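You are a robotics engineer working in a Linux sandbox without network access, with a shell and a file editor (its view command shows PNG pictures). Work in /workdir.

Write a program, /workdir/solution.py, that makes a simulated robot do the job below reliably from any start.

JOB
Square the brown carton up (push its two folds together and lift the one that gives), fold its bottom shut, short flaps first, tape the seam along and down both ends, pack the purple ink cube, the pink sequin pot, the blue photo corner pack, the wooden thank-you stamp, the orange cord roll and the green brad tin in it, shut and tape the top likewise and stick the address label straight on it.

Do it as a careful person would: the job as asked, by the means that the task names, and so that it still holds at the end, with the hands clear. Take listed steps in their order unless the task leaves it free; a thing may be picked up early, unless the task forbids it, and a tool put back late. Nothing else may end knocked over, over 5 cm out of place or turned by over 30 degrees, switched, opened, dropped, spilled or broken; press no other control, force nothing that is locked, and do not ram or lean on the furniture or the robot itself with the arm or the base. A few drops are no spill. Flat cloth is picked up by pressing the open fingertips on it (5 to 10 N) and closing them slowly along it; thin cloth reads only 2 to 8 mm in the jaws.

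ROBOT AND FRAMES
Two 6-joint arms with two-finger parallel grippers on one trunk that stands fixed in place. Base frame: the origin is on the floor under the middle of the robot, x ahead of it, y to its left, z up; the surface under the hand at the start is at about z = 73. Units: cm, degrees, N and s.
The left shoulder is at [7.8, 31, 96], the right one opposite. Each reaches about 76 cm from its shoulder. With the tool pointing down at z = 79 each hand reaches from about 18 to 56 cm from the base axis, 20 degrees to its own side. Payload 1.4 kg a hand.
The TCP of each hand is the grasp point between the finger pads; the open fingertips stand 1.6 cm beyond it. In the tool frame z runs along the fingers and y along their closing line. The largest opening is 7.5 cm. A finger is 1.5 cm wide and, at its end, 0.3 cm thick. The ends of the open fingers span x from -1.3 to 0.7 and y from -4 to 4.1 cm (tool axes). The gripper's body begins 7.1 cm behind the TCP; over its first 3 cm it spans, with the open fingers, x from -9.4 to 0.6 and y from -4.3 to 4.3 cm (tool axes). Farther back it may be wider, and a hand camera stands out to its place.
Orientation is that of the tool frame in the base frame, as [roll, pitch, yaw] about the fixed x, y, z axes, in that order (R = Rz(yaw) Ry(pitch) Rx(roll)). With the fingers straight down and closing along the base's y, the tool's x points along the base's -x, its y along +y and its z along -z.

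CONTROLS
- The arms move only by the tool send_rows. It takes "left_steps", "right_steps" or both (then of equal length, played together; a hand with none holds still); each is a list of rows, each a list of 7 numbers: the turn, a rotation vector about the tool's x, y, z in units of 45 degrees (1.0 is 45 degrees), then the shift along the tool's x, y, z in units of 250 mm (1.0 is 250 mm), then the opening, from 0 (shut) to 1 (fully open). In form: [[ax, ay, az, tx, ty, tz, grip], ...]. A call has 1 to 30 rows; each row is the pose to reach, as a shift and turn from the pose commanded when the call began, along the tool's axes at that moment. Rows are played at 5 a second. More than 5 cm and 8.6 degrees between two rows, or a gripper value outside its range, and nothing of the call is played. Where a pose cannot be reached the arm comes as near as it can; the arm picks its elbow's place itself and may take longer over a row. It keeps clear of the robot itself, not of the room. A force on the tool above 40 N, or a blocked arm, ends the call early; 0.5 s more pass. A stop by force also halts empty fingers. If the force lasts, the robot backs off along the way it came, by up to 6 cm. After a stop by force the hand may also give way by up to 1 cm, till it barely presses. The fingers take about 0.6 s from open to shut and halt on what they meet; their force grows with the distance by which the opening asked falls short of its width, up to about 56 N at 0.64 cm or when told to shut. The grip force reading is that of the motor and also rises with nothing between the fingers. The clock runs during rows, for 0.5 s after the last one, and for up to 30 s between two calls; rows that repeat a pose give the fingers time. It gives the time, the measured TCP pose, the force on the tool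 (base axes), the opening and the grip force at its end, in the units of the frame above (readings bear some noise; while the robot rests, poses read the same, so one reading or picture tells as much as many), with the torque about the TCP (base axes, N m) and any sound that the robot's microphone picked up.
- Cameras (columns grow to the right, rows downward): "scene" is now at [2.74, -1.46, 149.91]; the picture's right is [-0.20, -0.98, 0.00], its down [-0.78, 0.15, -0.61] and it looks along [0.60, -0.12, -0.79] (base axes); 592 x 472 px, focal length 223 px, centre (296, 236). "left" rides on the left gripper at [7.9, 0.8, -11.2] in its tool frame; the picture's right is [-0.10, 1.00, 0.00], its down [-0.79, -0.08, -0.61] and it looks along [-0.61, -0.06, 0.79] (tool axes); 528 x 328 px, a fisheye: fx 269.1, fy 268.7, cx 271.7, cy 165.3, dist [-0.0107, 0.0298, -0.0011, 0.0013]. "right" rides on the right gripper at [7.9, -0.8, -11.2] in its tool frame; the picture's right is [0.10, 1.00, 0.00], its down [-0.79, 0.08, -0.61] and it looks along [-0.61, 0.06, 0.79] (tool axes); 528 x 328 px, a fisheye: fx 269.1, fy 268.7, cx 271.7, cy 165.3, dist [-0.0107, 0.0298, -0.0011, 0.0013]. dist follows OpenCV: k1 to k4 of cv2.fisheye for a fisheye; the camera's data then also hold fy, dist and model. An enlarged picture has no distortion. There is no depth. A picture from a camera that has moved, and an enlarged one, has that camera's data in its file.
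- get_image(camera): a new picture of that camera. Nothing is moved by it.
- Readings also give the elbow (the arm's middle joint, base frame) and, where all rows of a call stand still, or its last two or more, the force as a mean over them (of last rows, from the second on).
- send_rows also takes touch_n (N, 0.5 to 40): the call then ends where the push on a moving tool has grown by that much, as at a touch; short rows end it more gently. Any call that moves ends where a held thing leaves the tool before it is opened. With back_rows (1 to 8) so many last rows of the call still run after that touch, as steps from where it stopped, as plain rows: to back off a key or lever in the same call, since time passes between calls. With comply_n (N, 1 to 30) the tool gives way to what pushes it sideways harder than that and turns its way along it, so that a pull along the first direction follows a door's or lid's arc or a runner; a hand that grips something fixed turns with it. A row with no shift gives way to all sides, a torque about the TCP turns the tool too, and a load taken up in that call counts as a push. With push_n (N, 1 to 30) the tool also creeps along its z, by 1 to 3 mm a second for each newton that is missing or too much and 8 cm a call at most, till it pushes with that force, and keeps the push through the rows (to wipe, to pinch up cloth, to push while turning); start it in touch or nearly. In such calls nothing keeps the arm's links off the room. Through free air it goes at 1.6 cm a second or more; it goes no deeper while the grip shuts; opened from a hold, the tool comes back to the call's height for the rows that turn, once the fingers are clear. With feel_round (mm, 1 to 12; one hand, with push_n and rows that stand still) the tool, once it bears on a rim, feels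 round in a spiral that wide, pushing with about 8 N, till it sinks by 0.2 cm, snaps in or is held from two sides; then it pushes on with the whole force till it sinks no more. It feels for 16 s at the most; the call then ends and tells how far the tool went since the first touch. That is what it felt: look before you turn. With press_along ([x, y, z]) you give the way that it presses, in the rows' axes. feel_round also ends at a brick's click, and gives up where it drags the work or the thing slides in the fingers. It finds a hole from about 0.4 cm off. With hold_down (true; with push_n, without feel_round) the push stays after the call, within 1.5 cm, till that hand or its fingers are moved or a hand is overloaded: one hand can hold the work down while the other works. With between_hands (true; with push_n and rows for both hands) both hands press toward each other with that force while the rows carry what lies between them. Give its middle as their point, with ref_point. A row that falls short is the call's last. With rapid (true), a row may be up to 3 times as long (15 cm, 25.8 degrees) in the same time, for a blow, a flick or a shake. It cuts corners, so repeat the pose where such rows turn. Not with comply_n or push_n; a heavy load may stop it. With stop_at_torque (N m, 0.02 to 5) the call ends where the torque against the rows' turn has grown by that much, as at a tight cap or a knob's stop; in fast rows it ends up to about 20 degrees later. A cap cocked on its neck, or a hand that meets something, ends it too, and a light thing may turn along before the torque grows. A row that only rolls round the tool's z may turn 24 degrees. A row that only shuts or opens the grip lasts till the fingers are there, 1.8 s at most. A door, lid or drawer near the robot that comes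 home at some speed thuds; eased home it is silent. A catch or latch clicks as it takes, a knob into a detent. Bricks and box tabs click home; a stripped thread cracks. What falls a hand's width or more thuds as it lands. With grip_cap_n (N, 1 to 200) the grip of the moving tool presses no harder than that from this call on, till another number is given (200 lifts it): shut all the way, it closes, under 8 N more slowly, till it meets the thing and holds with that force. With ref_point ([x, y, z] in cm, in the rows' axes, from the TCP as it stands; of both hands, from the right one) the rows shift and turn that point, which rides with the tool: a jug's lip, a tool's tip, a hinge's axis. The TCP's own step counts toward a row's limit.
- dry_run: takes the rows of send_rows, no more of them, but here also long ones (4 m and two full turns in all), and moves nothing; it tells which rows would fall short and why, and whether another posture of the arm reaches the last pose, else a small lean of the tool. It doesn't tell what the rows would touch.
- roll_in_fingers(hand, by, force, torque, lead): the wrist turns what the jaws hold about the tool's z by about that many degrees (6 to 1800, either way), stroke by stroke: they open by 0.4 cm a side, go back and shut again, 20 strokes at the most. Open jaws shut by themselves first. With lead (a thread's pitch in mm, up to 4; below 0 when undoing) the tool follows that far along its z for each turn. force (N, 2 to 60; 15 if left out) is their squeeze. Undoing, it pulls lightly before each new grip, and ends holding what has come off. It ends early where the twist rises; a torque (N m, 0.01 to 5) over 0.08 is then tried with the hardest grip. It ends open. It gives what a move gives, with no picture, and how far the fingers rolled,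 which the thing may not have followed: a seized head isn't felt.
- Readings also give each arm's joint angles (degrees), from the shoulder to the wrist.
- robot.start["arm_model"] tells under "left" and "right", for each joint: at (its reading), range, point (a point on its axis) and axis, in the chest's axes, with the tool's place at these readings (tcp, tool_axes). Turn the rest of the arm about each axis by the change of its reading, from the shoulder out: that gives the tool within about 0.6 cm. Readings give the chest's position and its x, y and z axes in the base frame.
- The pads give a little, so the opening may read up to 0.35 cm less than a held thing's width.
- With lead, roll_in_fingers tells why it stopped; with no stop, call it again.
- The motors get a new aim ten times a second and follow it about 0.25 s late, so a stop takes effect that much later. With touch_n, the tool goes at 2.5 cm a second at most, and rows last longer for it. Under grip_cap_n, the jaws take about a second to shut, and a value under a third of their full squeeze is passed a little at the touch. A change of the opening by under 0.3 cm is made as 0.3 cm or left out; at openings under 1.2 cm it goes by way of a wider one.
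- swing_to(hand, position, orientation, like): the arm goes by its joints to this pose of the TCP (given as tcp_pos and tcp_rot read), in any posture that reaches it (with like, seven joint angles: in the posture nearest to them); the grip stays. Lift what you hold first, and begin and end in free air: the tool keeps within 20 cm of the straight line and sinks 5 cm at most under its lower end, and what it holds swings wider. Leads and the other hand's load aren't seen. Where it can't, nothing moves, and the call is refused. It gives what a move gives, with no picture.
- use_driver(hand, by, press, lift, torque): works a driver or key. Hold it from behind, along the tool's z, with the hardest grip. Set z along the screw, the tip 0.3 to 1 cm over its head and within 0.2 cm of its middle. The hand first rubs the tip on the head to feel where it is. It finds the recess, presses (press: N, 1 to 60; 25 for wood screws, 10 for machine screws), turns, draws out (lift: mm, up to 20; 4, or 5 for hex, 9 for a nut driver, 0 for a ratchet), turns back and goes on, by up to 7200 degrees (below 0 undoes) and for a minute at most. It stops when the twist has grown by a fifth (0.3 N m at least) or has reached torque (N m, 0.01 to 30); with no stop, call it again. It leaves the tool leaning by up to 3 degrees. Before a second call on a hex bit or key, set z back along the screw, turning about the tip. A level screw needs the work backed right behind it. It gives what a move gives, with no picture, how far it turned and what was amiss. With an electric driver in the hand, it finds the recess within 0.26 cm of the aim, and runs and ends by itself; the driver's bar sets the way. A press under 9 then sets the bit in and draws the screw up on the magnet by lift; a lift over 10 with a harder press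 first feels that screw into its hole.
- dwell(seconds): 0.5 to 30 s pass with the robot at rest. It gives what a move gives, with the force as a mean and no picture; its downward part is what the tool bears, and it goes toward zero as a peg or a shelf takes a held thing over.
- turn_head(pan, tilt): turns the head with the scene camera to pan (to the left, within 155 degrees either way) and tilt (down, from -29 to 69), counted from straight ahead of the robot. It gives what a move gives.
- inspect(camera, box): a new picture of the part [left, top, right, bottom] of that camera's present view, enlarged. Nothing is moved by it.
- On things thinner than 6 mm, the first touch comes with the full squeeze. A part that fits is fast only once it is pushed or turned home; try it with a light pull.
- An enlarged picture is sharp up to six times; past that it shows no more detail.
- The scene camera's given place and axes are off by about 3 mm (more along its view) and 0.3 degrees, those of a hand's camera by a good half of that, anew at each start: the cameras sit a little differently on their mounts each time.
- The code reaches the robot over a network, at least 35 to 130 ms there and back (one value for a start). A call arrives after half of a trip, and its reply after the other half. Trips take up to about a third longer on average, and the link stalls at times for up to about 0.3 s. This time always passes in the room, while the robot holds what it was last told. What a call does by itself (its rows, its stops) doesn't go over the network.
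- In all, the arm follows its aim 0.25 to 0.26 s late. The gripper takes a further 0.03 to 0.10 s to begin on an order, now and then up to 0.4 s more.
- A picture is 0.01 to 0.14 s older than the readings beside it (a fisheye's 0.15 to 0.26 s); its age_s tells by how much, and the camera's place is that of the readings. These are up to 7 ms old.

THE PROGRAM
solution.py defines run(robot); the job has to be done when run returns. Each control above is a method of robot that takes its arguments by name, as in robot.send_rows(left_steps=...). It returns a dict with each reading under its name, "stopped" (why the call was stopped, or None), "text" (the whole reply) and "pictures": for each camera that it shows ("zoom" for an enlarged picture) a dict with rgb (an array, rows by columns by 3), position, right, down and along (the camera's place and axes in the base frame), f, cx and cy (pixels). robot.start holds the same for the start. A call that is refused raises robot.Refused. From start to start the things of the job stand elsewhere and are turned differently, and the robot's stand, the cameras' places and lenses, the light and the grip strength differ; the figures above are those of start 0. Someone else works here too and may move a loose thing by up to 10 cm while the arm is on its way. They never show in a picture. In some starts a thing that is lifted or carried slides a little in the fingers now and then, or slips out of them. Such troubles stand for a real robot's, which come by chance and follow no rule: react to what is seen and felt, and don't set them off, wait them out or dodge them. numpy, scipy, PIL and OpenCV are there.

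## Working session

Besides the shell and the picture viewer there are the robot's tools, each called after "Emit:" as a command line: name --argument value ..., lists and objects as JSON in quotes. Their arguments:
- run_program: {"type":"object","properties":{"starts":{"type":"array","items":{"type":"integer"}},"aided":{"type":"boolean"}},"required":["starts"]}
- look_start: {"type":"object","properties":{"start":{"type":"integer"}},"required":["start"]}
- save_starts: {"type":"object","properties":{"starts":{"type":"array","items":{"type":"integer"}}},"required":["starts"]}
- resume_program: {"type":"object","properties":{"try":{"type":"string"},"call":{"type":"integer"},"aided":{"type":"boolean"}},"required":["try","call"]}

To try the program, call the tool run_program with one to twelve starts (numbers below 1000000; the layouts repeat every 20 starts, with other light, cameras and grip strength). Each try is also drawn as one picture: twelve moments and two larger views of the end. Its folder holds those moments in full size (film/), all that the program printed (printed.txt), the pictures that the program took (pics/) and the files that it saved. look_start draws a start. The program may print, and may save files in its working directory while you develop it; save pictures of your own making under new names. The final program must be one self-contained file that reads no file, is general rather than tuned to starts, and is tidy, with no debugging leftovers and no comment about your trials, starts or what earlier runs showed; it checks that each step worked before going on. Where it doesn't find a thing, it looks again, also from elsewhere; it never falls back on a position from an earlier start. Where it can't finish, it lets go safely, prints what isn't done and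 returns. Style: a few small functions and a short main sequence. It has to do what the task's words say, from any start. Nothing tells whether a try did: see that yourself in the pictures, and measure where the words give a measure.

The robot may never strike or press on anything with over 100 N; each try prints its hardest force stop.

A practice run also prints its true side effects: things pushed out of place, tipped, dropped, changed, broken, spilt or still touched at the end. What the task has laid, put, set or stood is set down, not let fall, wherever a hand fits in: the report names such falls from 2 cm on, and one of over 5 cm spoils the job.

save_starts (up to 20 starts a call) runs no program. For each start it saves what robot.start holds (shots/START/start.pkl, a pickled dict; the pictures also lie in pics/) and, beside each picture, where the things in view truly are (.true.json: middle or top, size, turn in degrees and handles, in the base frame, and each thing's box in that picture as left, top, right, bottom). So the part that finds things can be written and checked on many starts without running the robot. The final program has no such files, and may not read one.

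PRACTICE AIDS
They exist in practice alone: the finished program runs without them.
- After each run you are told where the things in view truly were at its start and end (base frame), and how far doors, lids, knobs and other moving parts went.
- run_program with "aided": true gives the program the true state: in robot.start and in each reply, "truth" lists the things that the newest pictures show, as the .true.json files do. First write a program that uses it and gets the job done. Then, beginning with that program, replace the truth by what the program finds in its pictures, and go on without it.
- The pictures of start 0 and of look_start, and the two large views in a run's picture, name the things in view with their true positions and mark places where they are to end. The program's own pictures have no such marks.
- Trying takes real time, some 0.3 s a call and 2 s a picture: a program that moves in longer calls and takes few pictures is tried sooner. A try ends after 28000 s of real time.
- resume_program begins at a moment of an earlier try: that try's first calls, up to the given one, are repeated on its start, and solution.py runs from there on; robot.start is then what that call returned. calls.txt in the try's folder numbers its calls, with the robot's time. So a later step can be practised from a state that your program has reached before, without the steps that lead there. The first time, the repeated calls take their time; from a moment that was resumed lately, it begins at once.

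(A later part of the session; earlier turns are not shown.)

Emit:
run_program --starts '[138,18,38,58,98]' --aided true

```text
start 138: the program ran to its end; ended at 238 s after 99 calls; force stops 0; side effects: swap label is still touched; picture: runs/119_start138/film.png
truly, at the start (base frame, cm): brown carton middle [35.5, -11.5, 73.2], turned -90.0 degrees; purple ink cube middle [30.3, 16.0, 74.6], turned 83.0 degrees; brown carton inside top [31.0, -11.5, 80.8], turned -90.0 degrees; pink sequin pot middle [30.7, 23.6, 74.8], turned 88.0 degrees; blue photo corner pack middle [31.1, 31.2, 74.7], turned 84.0 degrees; wooden thank-you stamp middle [22.7, 16.4, 74.7], turned 89.0 degrees; orange cord roll middle [23.1, 24.0, 74.9], turned 85.0 degrees; green brad tin middle [23.5, 31.6, 74.5], turned 90.0 degrees; address label middle [46.4, 14.0, 80.5], turned -90.0 degrees; brown carton left wall middle [35.5, -8.0, 73.8], turned to 2.0 degrees (shut 90.0, open 0.0); brown carton left bottom flap middle [27.0, -8.0, 73.8], turned to 0.0 degrees (shut 90.0, open 0.0); brown carton front bottom flap middle [26.6, -11.5, 73.2], turned to 0.0 degrees (shut 90.0, open 0.0); supplies tray middle [26.9, 23.8, 73.5], turned 87.0 degrees; brown carton left top flap middle [44.0, -8.0, 73.8], turned to 0.0 degrees (shut 90.0, open 0.0); label feeder middle [49.0, 14.0, 76.7], turned -90.0 degrees; brown carton front top flap middle [44.4, -11.5, 73.2], turned to 0.0 degrees (shut 90.0, open 0.0)
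truly, at the end (base frame, cm): brown carton middle [35.5, -11.5, 73.2], turned -90.0 degrees; purple ink cube middle [30.3, 16.0, 74.6], turned 83.0 degrees; brown carton inside top [31.0, -11.5, 80.8], turned -90.0 degrees; pink sequin pot middle [30.7, 23.6, 74.8], turned 88.0 degrees; blue photo corner pack middle [31.1, 31.2, 74.7], turned 84.0 degrees; wooden thank-you stamp middle [22.7, 16.4, 74.7], turned 89.0 degrees; orange cord roll middle [23.1, 24.0, 74.9], turned 85.0 degrees; green brad tin middle [23.5, 31.6, 74.5], turned 90.0 degrees; address label middle [40.9, 14.1, 85.4], turned -93.0 degrees; label feeder middle [49.0, 14.0, 76.7], turned -90.0 degrees; supplies tray middle [26.9, 23.8, 73.5], turned 87.0 degrees; brown carton left wall middle [35.5, -8.0, 73.8], turned to 2.0 degrees (shut 90.0, open 0.0); brown carton left top flap middle [44.0, -8.0, 73.8], turned to 0.0 degrees (shut 90.0, open 0.0); brown carton left bottom flap middle [27.0, -8.0, 73.8], turned to 0.0 degrees (shut 90.0, open 0.0); brown carton front top flap middle [44.4, -11.5, 73.2], turned to 0.0 degrees (shut 90.0, open 0.0); brown carton front bottom flap middle [26.6, -11.5, 73.2], turned to 0.0 degrees (shut 90.0, open 0.0)
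truly, parts that move: brown carton left wall turns from 90 (shut) to 0 (open) degrees: 2 at the start, 2 to 2 on the way, 2 at the end; brown carton left bottom flap turns from 90 (shut) to 0 (open) degrees: 0 at the start, 0 to 0 on the way, 0 at the end; brown carton front bottom flap turns from 90 (shut) to 0 (open) degrees: 0 at the start, 0 to 0 on the way, 0 at the end; brown carton left top flap turns from 90 (shut) to 0 (open) degrees: 0 at the start, 0 to 0 on the way, 0 at the end; brown carton front top flap turns from 90 (shut) to 0 (open) degrees: 0 at the start, 0 to 0 on the way, 0 at the end; brown carton back wall turns from 90 (shut) to 0 (open) degrees: 178 at the start, 178 to 178 on the way, 178 at the end; brown carton back bottom flap turns from 90 (shut) to 0 (open) degrees: 0 at the start, 0 to 0 on the way, 0 at the end; window handle turns from 0 (shut) to 90 (open) degrees: 0 at the start, 0 to 0 on the way, 0 at the end

start 18: the program ran to its end; ended at 230 s after 100 calls; force stops 1, the hardest at 43 N; side effects: swap label is still touched; picture: runs/119_start18/film.png
truly, at the start (base frame, cm): brown carton middle [35.5, -11.5, 73.2], turned -90.0 degrees; purple ink cube middle [30.3, 16.0, 74.6], turned 83.0 degrees; brown carton inside top [31.0, -11.5, 80.8], turned -90.0 degrees; pink sequin pot middle [30.7, 23.6, 74.8], turned 88.0 degrees; blue photo corner pack middle [31.1, 31.2, 74.7], turned 84.0 degrees; wooden thank-you stamp middle [22.7, 16.4, 74.7], turned 89.0 degrees; orange cord roll middle [23.1, 24.0, 74.9], turned 85.0 degrees; green brad tin middle [23.5, 31.6, 74.5], turned 90.0 degrees; address label middle [46.4, 14.0, 80.5], turned -90.0 degrees; supplies tray middle [26.9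, 23.8, 73.5], turned 87.0 degrees; label feeder middle [49.0, 14.0, 76.7], turned -90.0 degrees; brown carton left bottom flap middle [27.0, -8.0, 73.8], turned to 0.0 degrees (shut 90.0, open 0.0); brown carton front bottom flap middle [26.6, -11.5, 73.2], turned to 0.0 degrees (shut 90.0, open 0.0); brown carton left wall middle [35.5, -8.0, 73.8], turned to 2.0 degrees (shut 90.0, open 0.0); brown carton left top flap middle [44.0, -8.0, 73.8], turned to 0.0 degrees (shut 90.0, open 0.0); brown carton back bottom flap middle [26.6, -26.5, 74.1], turned to 0.0 degrees (shut 90.0, open 0.0)
truly, at the end (base frame, cm): brown carton middle [35.5, -11.5, 73.2], turned -90.0 degrees; purple ink cube middle [30.3, 16.0, 74.6], turned 83.0 degrees; brown carton inside top [31.0, -11.5, 80.8], turned -90.0 degrees; pink sequin pot middle [30.7, 23.6, 74.8], turned 88.0 degrees; blue photo corner pack middle [31.1, 31.2, 74.7], turned 84.0 degrees; wooden thank-you stamp middle [22.7, 16.4, 74.7], turned 89.0 degrees; orange cord roll middle [23.1, 24.0, 74.9], turned 85.0 degrees; green brad tin middle [23.5, 31.6, 74.5], turned 90.0 degrees; address label middle [41.6, 14.0, 86.3], turned -92.0 degrees; label feeder middle [49.1, 14.0, 76.7], turned -90.0 degrees; supplies tray middle [26.9, 23.8, 73.5], turned 87.0 degrees; brown carton left wall middle [35.5, -8.0, 73.8], turned to 2.0 degrees (shut 90.0, open 0.0); brown carton left top flap middle [44.0, -8.0, 73.8], turned to 0.0 degrees (shut 90.0, open 0.0); brown carton left bottom flap middle [27.0, -8.0, 73.8], turned to 0.0 degrees (shut 90.0, open 0.0); brown carton front top flap middle [44.4, -11.5, 73.2], turned to 0.0 degrees (shut 90.0, open 0.0); brown carton front bottom flap middle [26.6, -11.5, 73.2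], turned to 0.0 degrees (shut 90.0, open 0.0)
truly, parts that move: brown carton left bottom flap turns from 90 (shut) to 0 (open) degrees: 0 at the start, 0 to 0 on the way, 0 at the end; brown carton front bottom flap turns from 90 (shut) to 0 (open) degrees: 0 at the start, 0 to 0 on the way, 0 at the end; brown carton left wall turns from 90 (shut) to 0 (open) degrees: 2 at the start, 2 to 2 on the way, 2 at the end; brown carton left top flap turns from 90 (shut) to 0 (open) degrees: 0 at the start, 0 to 0 on the way, 0 at the end; brown carton back bottom flap turns from 90 (shut) to 0 (open) degrees: 0 at the start, 0 to 0 on the way, 0 at the end; window handle turns from 0 (shut) to 90 (open) degrees: 0 at the start, 0 to 0 on the way, 0 at the end; brown carton back wall turns from 90 (shut) to 0 (open) degrees: 178 at the start, 178 to 178 on the way, 178 at the end; brown carton front top flap turns from 90 (shut) to 0 (open) degrees: 0 at the start, 0 to 0 on the way, 0 at the end

start 38: the program ran to its end; ended at 226 s after 97 calls; force stops 0; side effects: swap label is still touched; picture: runs/119_start38/film.png
truly, at the start (base frame, cm): brown carton middle [35.5, -11.5, 73.2], turned -90.0 degrees; purple ink cube middle [30.3, 16.0, 74.6], turned 83.0 degrees; brown carton inside top [31.0, -11.5, 80.8], turned -90.0 degrees; pink sequin pot middle [30.7, 23.6, 74.8], turned 88.0 degrees; blue photo corner pack middle [31.1, 31.2, 74.7], turned 84.0 degrees; wooden thank-you stamp middle [22.7, 16.4, 74.7], turned 89.0 degrees; orange cord roll middle [23.1, 24.0, 74.9], turned 85.0 degrees; green brad tin middle [23.5, 31.6, 74.5], turned 90.0 degrees; address label middle [46.4, 14.0, 80.5], turned -90.0 degrees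; brown carton left bottom flap middle [27.0, -8.0, 73.8], turned to 0.0 degrees (shut 90.0, open 0.0); brown carton front bottom flap middle [26.6, -11.5, 73.2], turned to 0.0 degrees (shut 90.0, open 0.0); brown carton left wall middle [35.5, -8.0, 73.8], turned to 2.0 degrees (shut 90.0, open 0.0); supplies tray middle [26.9, 23.8, 73.5], turned 87.0 degrees; label feeder middle [49.0, 14.0, 76.7], turned -90.0 degrees; brown carton left top flap middle [44.0, -8.0, 73.8], turned to 0.0 degrees (shut 90.0, open 0.0); brown carton back bottom flap middle [26.6, -26.5, 74.1], turned to 0.0 degrees (shut 90.0, open 0.0)
truly, at the end (base frame, cm): brown carton middle [35.5, -11.5, 73.2], turned -90.0 degrees; purple ink cube middle [30.3, 16.0, 74.6], turned 83.0 degrees; brown carton inside top [31.0, -11.5, 80.8], turned -90.0 degrees; pink sequin pot middle [30.7, 23.6, 74.8], turned 88.0 degrees; blue photo corner pack middle [31.1, 31.2, 74.7], turned 84.0 degrees; wooden thank-you stamp middle [22.7, 16.4, 74.7], turned 89.0 degrees; orange cord roll middle [23.1, 24.0, 74.9], turned 85.0 degrees; green brad tin middle [23.5, 31.6, 74.5], turned 90.0 degrees; address label middle [40.9, 14.0, 85.4], turned -94.0 degrees; label feeder middle [49.0, 14.0, 76.7], turned -90.0 degrees; supplies tray middle [26.9, 23.8, 73.5], turned 87.0 degrees; brown carton left wall middle [35.5, -8.0, 73.8], turned to 2.0 degrees (shut 90.0, open 0.0); brown carton left top flap middle [44.0, -8.0, 73.8], turned to 0.0 degrees (shut 90.0, open 0.0); brown carton left bottom flap middle [27.0, -8.0, 73.8], turned to 0.0 degrees (shut 90.0, open 0.0); brown carton front top flap middle [44.4, -11.5, 73.2], turned to 0.0 degrees (shut 90.0, open 0.0); brown carton front bottom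 flap middle [26.6, -11.5, 73.2], turned to 0.0 degrees (shut 90.0, open 0.0)
truly, parts that move: brown carton left bottom flap turns from 90 (shut) to 0 (open) degrees: 0 at the start, 0 to 0 on the way, 0 at the end; brown carton front bottom flap turns from 90 (shut) to 0 (open) degrees: 0 at the start, 0 to 0 on the way, 0 at the end; brown carton left wall turns from 90 (shut) to 0 (open) degrees: 2 at the start, 2 to 2 on the way, 2 at the end; brown carton left top flap turns from 90 (shut) to 0 (open) degrees: 0 at the start, 0 to 0 on the way, 0 at the end; brown carton back bottom flap turns from 90 (shut) to 0 (open) degrees: 0 at the start, 0 to 0 on the way, 0 at the end; brown carton front top flap turns from 90 (shut) to 0 (open) degrees: 0 at the start, 0 to 0 on the way, 0 at the end; brown carton back wall turns from 90 (shut) to 0 (open) degrees: 178 at the start, 178 to 178 on the way, 178 at the end; brown carton back top flap turns from 90 (shut) to 0 (open) degrees: 0 at the start, 0 to 0 on the way, 0 at the end

start 58: the program ran to its end; ended at 228 s after 97 calls; force stops 0; side effects: swap label is still touched; picture: runs/119_start58/film.png
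truly, at the start (base frame, cm): brown carton middle [35.5, -11.5, 73.2], turned -90.0 degrees; purple ink cube middle [30.3, 16.0, 74.6], turned 83.0 degrees; brown carton inside top [31.0, -11.5, 80.8], turned -90.0 degrees; pink sequin pot middle [30.7, 23.6, 74.8], turned 88.0 degrees; blue photo corner pack middle [31.1, 31.2, 74.7], turned 84.0 degrees; wooden thank-you stamp middle [22.7, 16.4, 74.7], turned 89.0 degrees; orange cord roll middle [23.1, 24.0, 74.9], turned 85.0 degrees; green brad tin middle [23.5, 31.6, 74.5], turned 90.0 degrees; address label middle [46.4, 14.0, 80.5], turned -90.0 degrees; brown carton left bottom flap middle [27.0, -8.0, 73.8], turned to 0.0 degrees (shut 90.0, open 0.0); supplies tray middle [26.9, 23.8, 73.5], turned 87.0 degrees; label feeder middle [49.0, 14.0, 76.7], turned -90.0 degrees; brown carton front bottom flap middle [26.6, -11.5, 73.2], turned to 0.0 degrees (shut 90.0, open 0.0); brown carton left wall middle [35.5, -8.0, 73.8], turned to 2.0 degrees (shut 90.0, open 0.0); brown carton left top flap middle [44.0, -8.0, 73.8], turned to 0.0 degrees (shut 90.0, open 0.0); brown carton back bottom flap middle [26.6, -26.5, 74.1], turned to 0.0 degrees (shut 90.0, open 0.0)
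truly, at the end (base frame, cm): brown carton middle [35.5, -11.5, 73.2], turned -90.0 degrees; purple ink cube middle [30.3, 16.0, 74.6], turned 83.0 degrees; brown carton inside top [31.0, -11.5, 80.8], turned -90.0 degrees; pink sequin pot middle [30.7, 23.6, 74.8], turned 88.0 degrees; blue photo corner pack middle [31.1, 31.2, 74.7], turned 84.0 degrees; wooden thank-you stamp middle [22.7, 16.4, 74.7], turned 89.0 degrees; orange cord roll middle [23.1, 24.0, 74.9], turned 85.0 degrees; green brad tin middle [23.5, 31.6, 74.5], turned 90.0 degrees; address label middle [40.7, 13.9, 85.3], turned -94.0 degrees; label feeder middle [49.0, 14.0, 76.7], turned -90.0 degrees; supplies tray middle [26.9, 23.8, 73.5], turned 87.0 degrees; brown carton left wall middle [35.5, -8.0, 73.8], turned to 2.0 degrees (shut 90.0, open 0.0); brown carton left top flap middle [44.0, -8.0, 73.8], turned to 0.0 degrees (shut 90.0, open 0.0); brown carton left bottom flap middle [27.0, -8.0, 73.8], turned to 0.0 degrees (shut 90.0, open 0.0); brown carton front top flap middle [44.4, -11.5, 73.2], turned to 0.0 degrees (shut 90.0, open 0.0); brown carton front bottom flap middle [26.6, -11.5, 73.2], turned to 0.0 degrees (shut 90.0, open 0.0)
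truly, parts that move: brown carton left bottom flap turns from 90 (shut) to 0 (open) degrees: 0 at the start, 0 to 0 on the way, 0 at the end; brown carton front bottom flap turns from 90 (shut) to 0 (open) degrees: 0 at the start, 0 to 0 on the way, 0 at the end; brown carton left wall turns from 90 (shut) to 0 (open) degrees: 2 at the start, 2 to 2 on the way, 2 at the end; brown carton left top flap turns from 90 (shut) to 0 (open) degrees: 0 at the start, 0 to 0 on the way, 0 at the end; brown carton back bottom flap turns from 90 (shut) to 0 (open) degrees: 0 at the start, 0 to 0 on the way, 0 at the end; window handle turns from 0 (shut) to 90 (open) degrees: 0 at the start, 0 to 0 on the way, 0 at the end; brown carton back wall turns from 90 (shut) to 0 (open) degrees: 178 at the start, 178 to 178 on the way, 178 at the end; brown carton front top flap turns from 90 (shut) to 0 (open) degrees: 0 at the start, 0 to 0 on the way, 0 at the end

start 98: the program ran to its end; ended at 237 s after 98 calls; force stops 0; side effects: swap label is still touched; picture: runs/119_start98/film.png
truly, at the start (base frame, cm): brown carton middle [35.5, -11.5, 73.2], turned -90.0 degrees; purple ink cube middle [30.3, 16.0, 74.6], turned 83.0 degrees; brown carton inside top [31.0, -11.5, 80.8], turned -90.0 degrees; pink sequin pot middle [30.7, 23.6, 74.8], turned 88.0 degrees; blue photo corner pack middle [31.1, 31.2, 74.7], turned 84.0 degrees; wooden thank-you stamp middle [22.7, 16.4, 74.7], turned 89.0 degrees; orange cord roll middle [23.1, 24.0, 74.9], turned 85.0 degrees; green brad tin middle [23.5, 31.6, 74.5], turned 90.0 degrees; address label middle [46.4, 14.0, 80.5], turned -90.0 degrees; brown carton left bottom flap middle [27.0,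 -8.0, 73.8], turned to 0.0 degrees (shut 90.0, open 0.0); brown carton front bottom flap middle [26.6, -11.5, 73.2], turned to 0.0 degrees (shut 90.0, open 0.0); brown carton left wall middle [35.5, -8.0, 73.8], turned to 2.0 degrees (shut 90.0, open 0.0); supplies tray middle [26.9, 23.8, 73.5], turned 87.0 degrees; label feeder middle [49.0, 14.0, 76.7], turned -90.0 degrees; brown carton left top flap middle [44.0, -8.0, 73.8], turned to 0.0 degrees (shut 90.0, open 0.0); brown carton front top flap middle [44.4, -11.5, 73.2], turned to 0.0 degrees (shut 90.0, open 0.0)
truly, at the end (base frame, cm): brown carton middle [35.5, -11.5, 73.2], turned -90.0 degrees; purple ink cube middle [30.3, 16.0, 74.6], turned 83.0 degrees; brown carton inside top [31.0, -11.5, 80.8], turned -90.0 degrees; pink sequin pot middle [30.7, 23.6, 74.8], turned 88.0 degrees; blue photo corner pack middle [31.1, 31.2, 74.7], turned 84.0 degrees; wooden thank-you stamp middle [22.7, 16.4, 74.7], turned 89.0 degrees; orange cord roll middle [23.1, 24.0, 74.9], turned 85.0 degrees; green brad tin middle [23.5, 31.6, 74.5], turned 90.0 degrees; address label middle [40.9, 14.0, 85.5], turned -94.0 degrees; label feeder middle [49.0, 14.0, 76.7], turned -90.0 degrees; supplies tray middle [26.9, 23.8, 73.5], turned 87.0 degrees; brown carton left wall middle [35.5, -8.0, 73.8], turned to 2.0 degrees (shut 90.0, open 0.0); brown carton left top flap middle [44.0, -8.0, 73.8], turned to 0.0 degrees (shut 90.0, open 0.0); brown carton left bottom flap middle [27.0, -8.0, 73.8], turned to 0.0 degrees (shut 90.0, open 0.0); brown carton front top flap middle [44.4, -11.5, 73.2], turned to 0.0 degrees (shut 90.0, open 0.0); brown carton front bottom flap middle [26.6, -11.5, 73.2], turned to 0.0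 degrees (shut 90.0, open 0.0)
truly, parts that move: brown carton left bottom flap turns from 90 (shut) to 0 (open) degrees: 0 at the start, 0 to 0 on the way, 0 at the end; brown carton front bottom flap turns from 90 (shut) to 0 (open) degrees: 0 at the start, 0 to 0 on the way, 0 at the end; brown carton left wall turns from 90 (shut) to 0 (open) degrees: 2 at the start, 2 to 2 on the way, 2 at the end; brown carton left top flap turns from 90 (shut) to 0 (open) degrees: 0 at the start, 0 to 0 on the way, 0 at the end; brown carton front top flap turns from 90 (shut) to 0 (open) degrees: 0 at the start, 0 to 0 on the way, 0 at the end; window handle turns from 0 (shut) to 90 (open) degrees: 0 at the start, 0 to 0 on the way, 0 at the end; brown carton back bottom flap turns from 90 (shut) to 0 (open) degrees: 0 at the start, 0 to 0 on the way, 0 at the end; brown carton back wall turns from 90 (shut) to 0 (open) degrees: 178 at the start, 178 to 178 on the way, 178 at the end
```

```bash
cd /workdir && cp final_v2.py solution.py; for s in 138 18 38 58 98; do echo "--- $s"; sed -n '/TEST/,$p' runs/119_start$s/log.txt | cut -c1-220 | head -30; done
```

```text
--- 138
[90] ==== TEST wall 271 cpu 12
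[91] easiest left (35, -10) margin 6.0 gap 2.7 score 18.3 45.0
[93] before [46.4, 14.0, 80.5] yaw -90.0 tilt 0 z [80.4, 80.6] [39.1 13.9 80.4] [ 0.1 -0.8  1.3]
[94] after [46.4, 14.0, 80.5] yaw -90.0 tilt 0 z [80.4, 80.6] [49.0, 14.0, 76.7] yaw -90.0 tilt 0 z [73.0, 80.5] [38.9 14.  80.3] [-0.2 -0.1 -2.2]
[94] before [46.4, 14.0, 80.5] yaw -90.0 tilt 0 z [80.4, 80.6] [38.9 14.  80.3] [-0.2 -0.1 -2.2]
[95] after [46.4, 14.0, 80.5] yaw -90.0 tilt 0 z [80.4, 80.6] [49.0, 14.0, 76.7] yaw -90.0 tilt 0 z [73.0, 80.5] [39.1 14.1 80.7] [-0.9 -0.2 -1.7]
[95] before [46.4, 14.0, 80.5] yaw -90.0 tilt 0 z [80.4, 80.6] [39.1 14.1 80.7] [-0.9 -0.2 -1.7]
[96] after [46.4, 14.0, 80.5] yaw -90.0 tilt 0 z [80.4, 80.6] [49.0, 14.0, 76.7] yaw -90.0 tilt 0 z [73.0, 80.5] [39.  13.9 80.5] [0.1 0.2 1.8]
[96] before [46.4, 14.0, 80.5] yaw -90.0 tilt 0 z [80.4, 80.6] [39.  13.9 80.5] [0.1 0.2 1.8]
[97] after [46.4, 14.0, 80.5] yaw -90.0 tilt 0 z [80.4, 80.6] [49.0, 14.0, 76.7] yaw -90.0 tilt 0 z [73.0, 80.5] [43.  14.  80.8] [-1.6 -0.9 -0.6]
[98] pinched [47.1, 13.8, 81.7] yaw -92.0 tilt 3 z [80.5, 82.9] [43.6 13.8 81.8] [1.1 1.6 3.4]
[98] before [47.1, 13.8, 81.7] yaw -92.0 tilt 3 z [80.5, 82.9] [43.6 13.8 81.8] [1.1 1.6 3.4]
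[99] after [40.8, 14.1, 85.4] yaw -93.0 tilt 47 z [81.1, 89.6] [49.0, 14.0, 76.7] yaw -90.0 tilt 0 z [73.0, 80.5] [38.8 13.9 88.7] [ 1.2 -0.9  0.1]
[99] lifted [40.8, 14.1, 85.4] yaw -93.0 tilt 47 z [81.1, 89.6] [38.8 13.9 88.7]
--- 18
[92] ==== TEST wall 264 cpu 13
[93] easiest left (35, -10) margin 5.0 gap 2.7 score 19.2 45.0
[94] before [46.4, 14.0, 80.5] yaw -90.0 tilt 0 z [80.4, 80.6] [38.7 13.8 80.5] [-0.1 -0.1  1.8]
[95] after [46.4, 14.0, 80.5] yaw -90.0 tilt 0 z [80.4, 80.6] [49.0, 14.0, 76.7] yaw -90.0 tilt 0 z [73.0, 80.5] [38.5 13.9 80.4] [ 0.8 -0.8  0.3]
[95] before [46.4, 14.0, 80.5] yaw -90.0 tilt 0 z [80.4, 80.6] [38.5 13.9 80.4] [ 0.8 -0.8  0.3]
[96] after [46.4, 14.0, 80.5] yaw -90.0 tilt 0 z [80.4, 80.6] [49.0, 14.0, 76.7] yaw -90.0 tilt 0 z [73.0, 80.5] [38.6 13.9 80.4] [-0.7  0.8  0.3]
[96] before [46.4, 14.0, 80.5] yaw -90.0 tilt 0 z [80.4, 80.6] [38.6 13.9 80.4] [-0.7  0.8  0.3]
[97] after [46.4, 14.0, 80.5] yaw -90.0 tilt 0 z [80.4, 80.6] [49.0, 14.0, 76.7] yaw -90.0 tilt 0 z [73.0, 80.5] [38.6 13.9 80.6] [ 0.1 -0.6 -1.6]
[97] before [46.4, 14.0, 80.5] yaw -90.0 tilt 0 z [80.4, 80.6] [38.6 13.9 80.6] [ 0.1 -0.6 -1.6]
[98] after [46.4, 14.0, 80.5] yaw -90.0 tilt 0 z [80.4, 80.6] [49.0, 14.0, 76.7] yaw -90.0 tilt 0 z [73.0, 80.5] [42.7 13.8 80.8] [-1.   0.4  1.1]
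[99] STOPPED stopped in row 1 (left hand): the force on the tool passed its limit at 43 N (the readings are from after the stop); the commanded pose is now the measured one
[99] pinched [47.1, 13.9, 81.7] yaw -92.0 tilt 3 z [80.5, 82.8] [43.3 13.8 81.7] [ 2.3 -0.8 -1.5]
[99] before [47.1, 13.9, 81.7] yaw -92.0 tilt 3 z [80.5, 82.8] [43.3 13.8 81.7] [ 2.3 -0.8 -1.5]
[100] after [41.6, 14.0, 86.3] yaw -92.0 tilt 44 z [82.3, 90.2] [49.1, 14.0, 76.7] yaw -90.0 tilt 0 z [73.0, 80.5] [39.1 13.7 89.4] [ 1.3  0.1 -1.9]
[100] lifted [41.6, 14.0, 86.3] yaw -92.0 tilt 44 z [82.3, 90.2] [39.1 13.7 89.4]
--- 38
[91] ==== TEST wall 259 cpu 13
[92] easiest left (35, -10) margin 5.0 gap 2.7 score 19.6 45.0
[94] before [46.4, 14.0, 80.5] yaw -90.0 tilt 0 z [80.4, 80.6] [39.3 14.3 80.4] [ 0.1 -0.4  1.3]
[95] after [46.4, 14.0, 80.5] yaw -90.0 tilt 0 z [80.4, 80.6] [49.0, 14.0, 76.7] yaw -90.0 tilt 0 z [73.0, 80.5] [43.3 14.3 80.5] [-0.5 -0.7  2.3]
[96] pinched [46.9, 13.8, 81.6] yaw -92.0 tilt 3 z [80.5, 82.8] [43.8 14.1 81.4] [-0.6  1.3  2.9]
[96] before [46.9, 13.8, 81.6] yaw -92.0 tilt 3 z [80.5, 82.8] [43.8 14.1 81.4] [-0.6  1.3  2.9]
[97] after [40.9, 14.0, 85.4] yaw -94.0 tilt 45 z [81.3, 89.6] [49.0, 14.0, 76.7] yaw -90.0 tilt 0 z [73.0, 80.5] [39.3 14.1 88.5] [ 0.3  0.5 -1.1]
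[97] lifted [40.9, 14.0, 85.4] yaw -94.0 tilt 45 z [81.3, 89.6] [39.3 14.1 88.5]
--- 58
[90] ==== TEST wall 256 cpu 12
[91] easiest left (35, -10) margin 6.0 gap 2.7 score 18.3 45.0
[92] before [46.4, 14.0, 80.5] yaw -90.0 tilt 0 z [80.4, 80.6] [38.6 13.8 80.7] [ 0.6 -0.3  1. ]
[93] after [46.4, 14.0, 80.5] yaw -90.0 tilt 0 z [80.4, 80.6] [49.0, 14.0, 76.7] yaw -90.0 tilt 0 z [73.0, 80.5] [38.5 13.7 80.3] [ 0.7  0.2 -1. ]
[93] before [46.4, 14.0, 80.5] yaw -90.0 tilt 0 z [80.4, 80.6] [38.5 13.7 80.3] [ 0.7  0.2 -1. ]
[94] after [46.4, 14.0, 80.5] yaw -90.0 tilt 0 z [80.4, 80.6] [49.0, 14.0, 76.7] yaw -90.0 tilt 0 z [73.0, 80.5] [38.5 13.6 80.5] [-0.1  0.6 -1.7]
[94] before [46.4, 14.0, 80.5] yaw -90.0 tilt 0 z [80.4, 80.6] [38.5 13.6 80.5] [-0.1  0.6 -1.7]
[95] after [46.4, 14.0, 80.5] yaw -90.0 tilt 0 z [80.4, 80.6] [49.0, 14.0, 76.7] yaw -90.0 tilt 0 z [73.0, 80.5] [42.4 13.6 80.6] [-0.3 -1.   1.9]
[96] pinched [47.1, 13.8, 81.6] yaw -92.0 tilt 3 z [80.5, 82.8] [43.  13.4 81.6] [-2.2  3.9  3.3]
[96] before [47.1, 13.8, 81.6] yaw -92.0 tilt 3 z [80.5, 82.8] [43.  13.4 81.6] [-2.2  3.9  3.3]
[97] after [40.7, 13.9, 85.3] yaw -94.0 tilt 46 z [81.1, 89.5] [49.0, 14.0, 76.7] yaw -90.0 tilt 0 z [73.0, 80.5] [38.2 13.3 88.3] [ 0.9  0.2 -0.8]
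[97] lifted [40.7, 13.9, 85.3] yaw -94.0 tilt 46 z [81.1, 89.5] [38.2 13.3 88.3]
--- 98
[91] ==== TEST wall 262 cpu 13
[92] easiest left (35, -10) margin 6.0 gap 2.5 score 18.8 45.0
[94] before [46.4, 14.0, 80.5] yaw -90.0 tilt 0 z [80.4, 80.6] [37.7 14.  80.4] [-0.2 -0.1  1.7]
[95] after [46.4, 14.0, 80.5] yaw -90.0 tilt 0 z [80.4, 80.6] [49.0, 14.0, 76.7] yaw -90.0 tilt 0 z [73.0, 80.5] [37.8 14.1 80.6] [ 0.5 -0.5 -1.1]
[95] before [46.4, 14.0, 80.5] yaw -90.0 tilt 0 z [80.4, 80.6] [37.8 14.1 80.6] [ 0.5 -0.5 -1.1]
[96] after [46.4, 14.0, 80.5] yaw -90.0 tilt 0 z [80.4, 80.6] [49.0, 14.0, 76.7] yaw -90.0 tilt 0 z [73.0, 80.5] [41.9 14.2 80.8] [-1.2  0.2  0.8]
[97] pinched [46.9, 13.8, 81.7] yaw -92.0 tilt 3 z [80.5, 82.9] [42.4 14.  81.4] [-2.4  0.8  3.5]
[97] before [46.9, 13.8, 81.7] yaw -92.0 tilt 3 z [80.5, 82.9] [42.4 14.  81.4] [-2.4  0.8  3.5]
[98] after [40.9, 14.0, 85.5] yaw -94.0 tilt 47 z [81.3, 89.7] [49.0, 14.0, 76.7] yaw -90.0 tilt 0 z [73.0, 80.5] [37.8 14.1 88.5] [ 0.9 -0.1 -0.3]
[98] lifted [40.9, 14.0, 85.5] yaw -94.0 tilt 47 z [81.3, 89.7] [37.8 14.1 88.5]
```

```bash
cd /workdir && diff final_v2.py final_v3.py; cmp solution.py final_v2.py && echo "solution = v2"; wc -l solution.py; grep -n "def take_label" -A45 final_v3.py
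```

```text
1766,1775c1766,1767
< def stick_label(job):
<     job.locate(job.carton)
<     for _ in range(3):
<         if lay_label(job, take_label(job)):
<             break
<         job.arms.jaws(left=.3)
<         job.park("left")
<     else:
<         raise Failed("the label does not come off its feeder")
<     press_label(job)
---
> def label_on_top(job):
>     """By how many degrees the label lies turned on the carton's top, or None if it is not there."""
1780,1782c1772,1792
<     place, fit = find_rectangle(picture, -shades(picture)[1] / .15, middle[2], LABEL[:2] / 2, vec(*middle[:2], carton.yaw - 90), (4, 4, 20))
<     if fit < .4 or abs(place[2] - carton.yaw + 90) > 8:
<         raise Failed("the label is not straight on the top")
---
>     warmth = shades(picture)[1]
>     (x, y, yaw), fit = find_rectangle(picture, -warmth / .15, middle[2], LABEL[:2] / 2, vec(*middle[:2], carton.yaw - 90), (4, 4, 20))
>     face = np.median(sample(warmth, project(picture, vec(x, y, middle[2]) + 2.5 * ring())))
>     return yaw - carton.yaw + 90 if fit > .4 and face < job.room.warmth + .17 else None
> 
> 
> def stick_label(job):
>     job.locate(job.carton)
>     for _ in range(4):
>         if not lay_label(job, take_label(job)):
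>             job.arms.jaws(left=.3)
>             job.park("left")
>             continue
>         press_label(job)
>         turn = label_on_top(job)
>         if turn is None:
>             continue
>         if abs(turn) > 8:
>             raise Failed("the label is not straight on the top")
>         return
>     raise Failed("the label does not come off its feeder")
solution = v2
2007 solution.py
1693:def take_label(job):
1694-    """Pinch the label's free end and peel it off its feeder; the axes of that end in the hand."""
1695-    arms, (middle, along) = job.arms, job.room.label
1696-    picture = job.eye.look(corners(middle, (18, 18, 2)))
1697-    middle, along = job.room.label = find_label(picture, vec(*middle[:2], heading(along @ X)), (11, 11, 20))
1698-
1699-    def poses(slope, twist):
1700-        axes = along @ tool(twist, 0, 90 - slope, -90)
1701-        return [placed(middle + along @ vec(PINCHED - LABEL[0] / 2 - back, 0, z), axes, TIP) for back, z in ((4, 0), (0, 0), (4, 8))]
1702-
1703-    slope, twist = easiest("left", ((15, 20, 25, 30, 35), (0, -10, -20)), poses, .45, job.blocks(), lambda slope, twist: slope - twist)
1704-    before, at, lifted = poses(slope, twist)
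1705-    job.travel("left", before, .45)
1706-    arms.settle({"left": before})
1707-    arms.shift(1, left=at[0] - before[0])
1708-    arms.jaws(left=0)
1709-    arms.shift(1, left=lifted[0] - at[0])
1710-    return at[1].T @ along @ rot(Z, twist) @ rot(Y, slope) @ rot(Z, -twist)
1711-
1712-
1713-def find_held_label(job, axes):
1714-    """The far end and the axes of the label that hangs from the left fingers with about these axes, or None."""
1715-    pinch, steps = job.arms.point("left", TIP), np.linspace(0, 1, 12)[:, None]
1716-    length = LABEL[0] - PINCHED
1717-    picture = job.eye.look(corners(pinch + axes @ X * length / 2, (9, 9, 5)))
1718-    coolness = -shades(picture)[1] / .15
1719-    outlines = [(coolness, vec(1, s * LABEL[1] / 2, 0) + steps * (length - 1.5) * X, s * Y[None]) for s in (1, -1)]
1720-    outlines.append((coolness, vec(length, -3.4, 0) + steps * 6.8 * Y, X[None]))
1721-    pinch, axes, fit = fit_pose(picture, outlines, pinch, axes, (2.5, 2.5, .3, 12, 12, 12))
1722-    return (pinch + axes @ X * length, axes) if fit > .4 else None
1723-
1724-
1725-def lay_label(job, held):
1726-    """Touch the top with the label's far end and lower the pinched one; whether there was a label in the hand."""
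1727-    arms, carton = job.arms, job.carton
1728-    along, goal = carton.axes @ rot(Z, -90), carton.at(LABEL_LINE, -LABEL[0] / 2, carton.top)
1729-    above = placed(goal + along @ vec(-7.2, 0, 9.3), along @ rot(Y, 27) @ held.T, TIP)
1730-    job.travel("left", (above[0] + 4 * Z, above[1]), 0)
1731-    arms.shift(1.5, left=-4 * Z)
1732-    arms.settle({"left": above})
1733-    seen = find_held_label(job, along @ rot(Y, 43))
1734-    if seen:
1735-        end, label = seen
1736-        turn = rot(Z, carton.yaw - heading(label @ Y))
1737-        (p, axes), pinch = arms.aim["left"], arms.point("left", TIP)
1738-        span, hand = turn @ (pinch - end) @ along, turn @ (p - pinch)
```

```bash
cd /workdir && grep -n "def jaws" -A16 final_v3.py; grep -n "    def play\|    def send\|    def move" -A32 final_v3.py | head -90; sed -n 1760,1795p final_v3.py; tail -50 final_v3.py
```

```text
282:    def jaws(self, **grips):
283-        return self.play({hand: [(*self.aim[hand], grip)] * 3 for hand, grip in grips.items()})
284-
285-    def travel(self, hand, goal, grip, blocks):
286-        """Bring a hand through free air, round the blocks and the other arm, to its goal pose."""
287-        other, = set(HANDS) - {hand}
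288-        if inverse(hand, *goal)[1] < -4:
289-            raise Failed(f"the {hand} hand does not reach there")
290-        blocks = blocks + arm_blocks(other, [self.pose(other)], self.load[other])
291-        for seed in range(3):
292-            ends = inverse(hand, *self.aim[hand])[0], inverse(hand, *goal)[0]
293-            way = free_way(hand, *ends, max(grip, self.grip[hand]), blocks, self.load[hand], seed)
294-            if self.play({hand: [(*pose, grip) for pose in zip(*forward(hand, way)[:2])]}, 4.3, 7.4):
295-                return
296-        raise Failed("an arm does not get through")
297-
298-    def settle(self, goals, tolerance=.12):
247:    def play(self, paths, step=3.0, turn=7.0, **options):
248-        """Take the hands together through their lists of poses (position, axes[, grip]); False if stopped."""
249-        count = max(len(path) for path in paths.values())
250-        rows = {hand: [(*self.aim[hand], self.grip[hand])] for hand in paths}
251-        for i in range(count):
252-            legs = {hand: (rows[hand][-1], path[min(i, len(path) - 1)]) for hand, path in paths.items()}
253-            parts = max(max(np.linalg.norm(b[0] - a[0]) / step, turn_between(a[1], b[1]) / turn) for a, b in legs.values())
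254-            parts = max(1, int(np.ceil(parts)))
255-            for hand, (a, b) in legs.items():
256-                swing = Rotation.from_matrix(a[1].T @ b[1]).as_rotvec()
257-                for t in np.arange(1, parts + 1) / parts:
258-                    axes = a[1] @ Rotation.from_rotvec(swing * t).as_matrix()
259-                    rows[hand].append((a[0] + (b[0] - a[0]) * t, axes, b[2] if len(b) > 2 else a[2]))
260-        for first in range(1, len(next(iter(rows.values()))), 30):
261-            steps = {}
262-            for hand in paths:
263-                chunk = rows[hand][first - 1:first + 30]
264-                (p0, axes0, _), *told = [(*retrimmed(hand, row, TRIM[hand], AS_READ), row[2]) for row in chunk]
265-                steps[hand + "_steps"] = [
266-                    [*(Rotation.from_matrix(axes0.T @ axes).as_rotvec(degrees=True) / 45).tolist(),
267-                     *(axes0.T @ (p - p0) / 25).tolist(), float(grip)] for p, axes, grip in told]
268-                self.aim[hand], self.grip[hand] = chunk[-1][:2], chunk[-1][2]
269-            reply = self.call("send_rows", **steps, **options)
270-            if reply["stopped"] or "out of reach" in reply["text"]:
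271-                before, self.aim = self.aim, {hand: self.pose(hand) for hand in HANDS}
272-                for hand in set(HANDS) - set(paths):
273-                    if np.linalg.norm(before[hand][0] - self.aim[hand][0]) > 1:
274-                        self.play({hand: [before[hand]]}, 1)
275-                return False
276-        return True
277-
278-    def shift(self, step=3.0, **given):
279-        shifts = {hand: given.pop(hand) for hand in HANDS if hand in given}
--
496:    def moved(changes):
497-        return origin + changes[..., :3], Rotation.from_rotvec(changes[..., 3:], degrees=True).as_matrix() @ axes
498-
499-    def score(changes, coarseness):
500-        origins, turned = moved(changes)
501-        turned = turned.transpose(0, 2, 1)
502-        fits = [contrast(picture, image, origins[:, None] + points @ turned, outward @ turned * coarseness)
503-                for image, points, outward in outlines]
504-        return np.mean(fits, 0) - ((changes / spread) ** 2).sum(1) * .009
505-
506-    change, fit = search(score, np.zeros(6), spread, 12000, 24)
507-    return *moved(change), fit
508-
509-
510-def find_held_gun(picture, origin, axes):
511-    """Origin and axes of the gun in the hand, which are near these, from the outlines of its hub, tape and roller."""
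512-    light, warmth, _ = shades(picture)
513-    rim = unit(np.cross((origin + axes @ ROLLER - picture["position"]) @ axes, Z))
514-    rim, span = rim * np.sign(rim[0]), np.linspace(vec(10.5, -.65, 2.85), vec(13, -5.55, 2.85), 10)
515-    outlines = [(warmth / .6, HUB + 3.85 * ring(), -ring())] * 2
516-    outlines += [(-light / .5, ROLLER + 2.45 * Z + 1.2 * ring(), ring()),
517-                 (warmth / .5, span + 2.42 * Z, Z[None]), (warmth / .5, span - 2.42 * Z, -Z[None]),
518-                 (warmth / .5, ROLLER + 1.27 * rim + np.linspace(-2, 2, 10)[:, None] * Z, rim[None])]
519-    *seen, fit = fit_pose(picture, outlines, origin, axes, (2.5, 2.5, 2.5, 5.5, 5.5, 5.5))
520-    return seen if fit > .66 else (origin, axes)
521-
522-
523-def find_label(picture, guess, spread):
524-    """Middle and axes of the label on its feeder; x runs along the label, away from its free end."""
525-    (x, y, yaw), fit = find_rectangle(picture, shades(picture)[0] / .6, TABLE + 7.5, (5.7, 3.8), guess, spread, band=.9)
526-    if fit < .55:
527-        raise Failed("the label is not in view")
528-    return vec(x, y, TABLE + 7.5), rot(Z, yaw)
    p, axes = arms.aim["right"]
    dabs = [(p + carton.axes @ vec(0, y, z), axes) for y in (0, 2.2, 4.4, -2.2, -4.4) for z in (3.5, 1, 0, 0, 0, 3.5)]
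    arms.play({"right": dabs[4:]}, 1.5)
    job.park("right")


def label_on_top(job):
    """By how many degrees the label lies turned on the carton's top, or None if it is not there."""
    job.locate(job.carton)
    carton = job.carton
    middle = carton.at(LABEL_LINE, 0, carton.top)
    picture = job.eye.look(corners(middle, (12, 14, 1)))
    warmth = shades(picture)[1]
    (x, y, yaw), fit = find_rectangle(picture, -warmth / .15, middle[2], LABEL[:2] / 2, vec(*middle[:2], carton.yaw - 90), (4, 4, 20))
    face = np.median(sample(warmth, project(picture, vec(x, y, middle[2]) + 2.5 * ring())))
    return yaw - carton.yaw + 90 if fit > .4 and face < job.room.warmth + .17 else None


def stick_label(job):
    job.locate(job.carton)
    for _ in range(4):
        if not lay_label(job, take_label(job)):
            job.arms.jaws(left=.3)
            job.park("left")
            continue
        press_label(job)
        turn = label_on_top(job)
        if turn is None:
            continue
        if abs(turn) > 8:
            raise Failed("the label is not straight on the top")
        return
    raise Failed("the label does not come off its feeder")


# ---------------------------------------------------------------- learning where the hands truly are
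        move_gun(job, job.gun_stand)
        job.locate(job.carton)
        if done and seam_is_taped(job):
            return
    raise Failed("the seam is not taped")


def turn_over(job):
    lying = job.beside_tray(*job.taping_place(BOTTOM_UP).at(0, 3, 0)[:2], 42, LYING_TAPED)
    change(job, quarter_turn, lying, Carton(*lying.foot[:2], lying.yaw, UPRIGHT))
    change(job, quarter_turn, job.packing_place())
    bring(job, job.packing_place(), 6)


def pack_all(job):
    items = ITEMS
    for slots in (SLOTS, [MIDDLE_SLOT] * 6):
        for item, slot in zip(items, slots):
            if not any(attempt(job, pack, item, slot) for _ in range(2)):
                raise Failed(f"the {item.name} is not packed")
        items = left_behind(job)
        if not items:
            break
    else:
        raise Failed(f"the {items[0].name} is not packed")
    job.arms.play({hand: [job.arms.aim[hand]] for hand in HANDS}, grip_cap_n=200)
    job.room.packed = True
    job.locate(job.carton)


def tidy_up(job):
    move_gun(job, job.gun_home)


STEPS = (("find the things", prepare), ("square the carton up", set_up), ("shut and tape the bottom", seal), ("turn the carton over", turn_over),
         ("pack the items", pack_all), ("shut and tape the top", seal), ("stick the label on", stick_label), ("put the tape gun back", tidy_up))


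def run(robot):
    job = Job(robot)
    for i, (_, step) in enumerate(STEPS):
        try:
            step(job)
        except Failed as failure:
            print(f"Stopped, because {failure}. Not done:", "; ".join(name for name, _ in STEPS[i:]))
            with contextlib.suppress(Failed, AttributeError):
                let_go(job)
                tidy_up(job)
            return
    print("The carton is packed, taped and labelled.")
```

```bash
cd /workdir && cp final_v3.py solution.py && python3 - <<'E'
import ast, builtins, dis, types, solution
missing=set()
def walk(c):
    for i in dis.get_instructions(c):
        if i.opname=="LOAD_GLOBAL" and not hasattr(solution,i.argval) and not hasattr(builtins,i.argval): missing.add(i.argval)
    for k in c.co_consts:
        if isinstance(k,types.CodeType): walk(k)
walk(compile(open("solution.py").read(),"s","exec"))
print("run:",callable(solution.run),"undefined:",missing)
E
grep -nE "^(import|from) |[^_a-z.]open\(|pickle|truth|imwrite|\.save\(|np\.load|print\(" solution.py; wc -l solution.py
```

```text
run: True undefined: set()
5:import collections
6:import contextlib
7:import itertools
9:import cv2
10:import numpy as np
11:from scipy import ndimage, optimize
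12:from scipy.spatial.transform import Rotation
690:                print("Looking again:", failure)
1915:        print(f"A setback in {step.__name__}: {failure}")
2012:            print(f"Stopped, because {failure}. Not done:", "; ".join(name for name, _ in STEPS[i:]))
2017:    print("The carton is packed, taped and labelled.")
2017 solution.py
```

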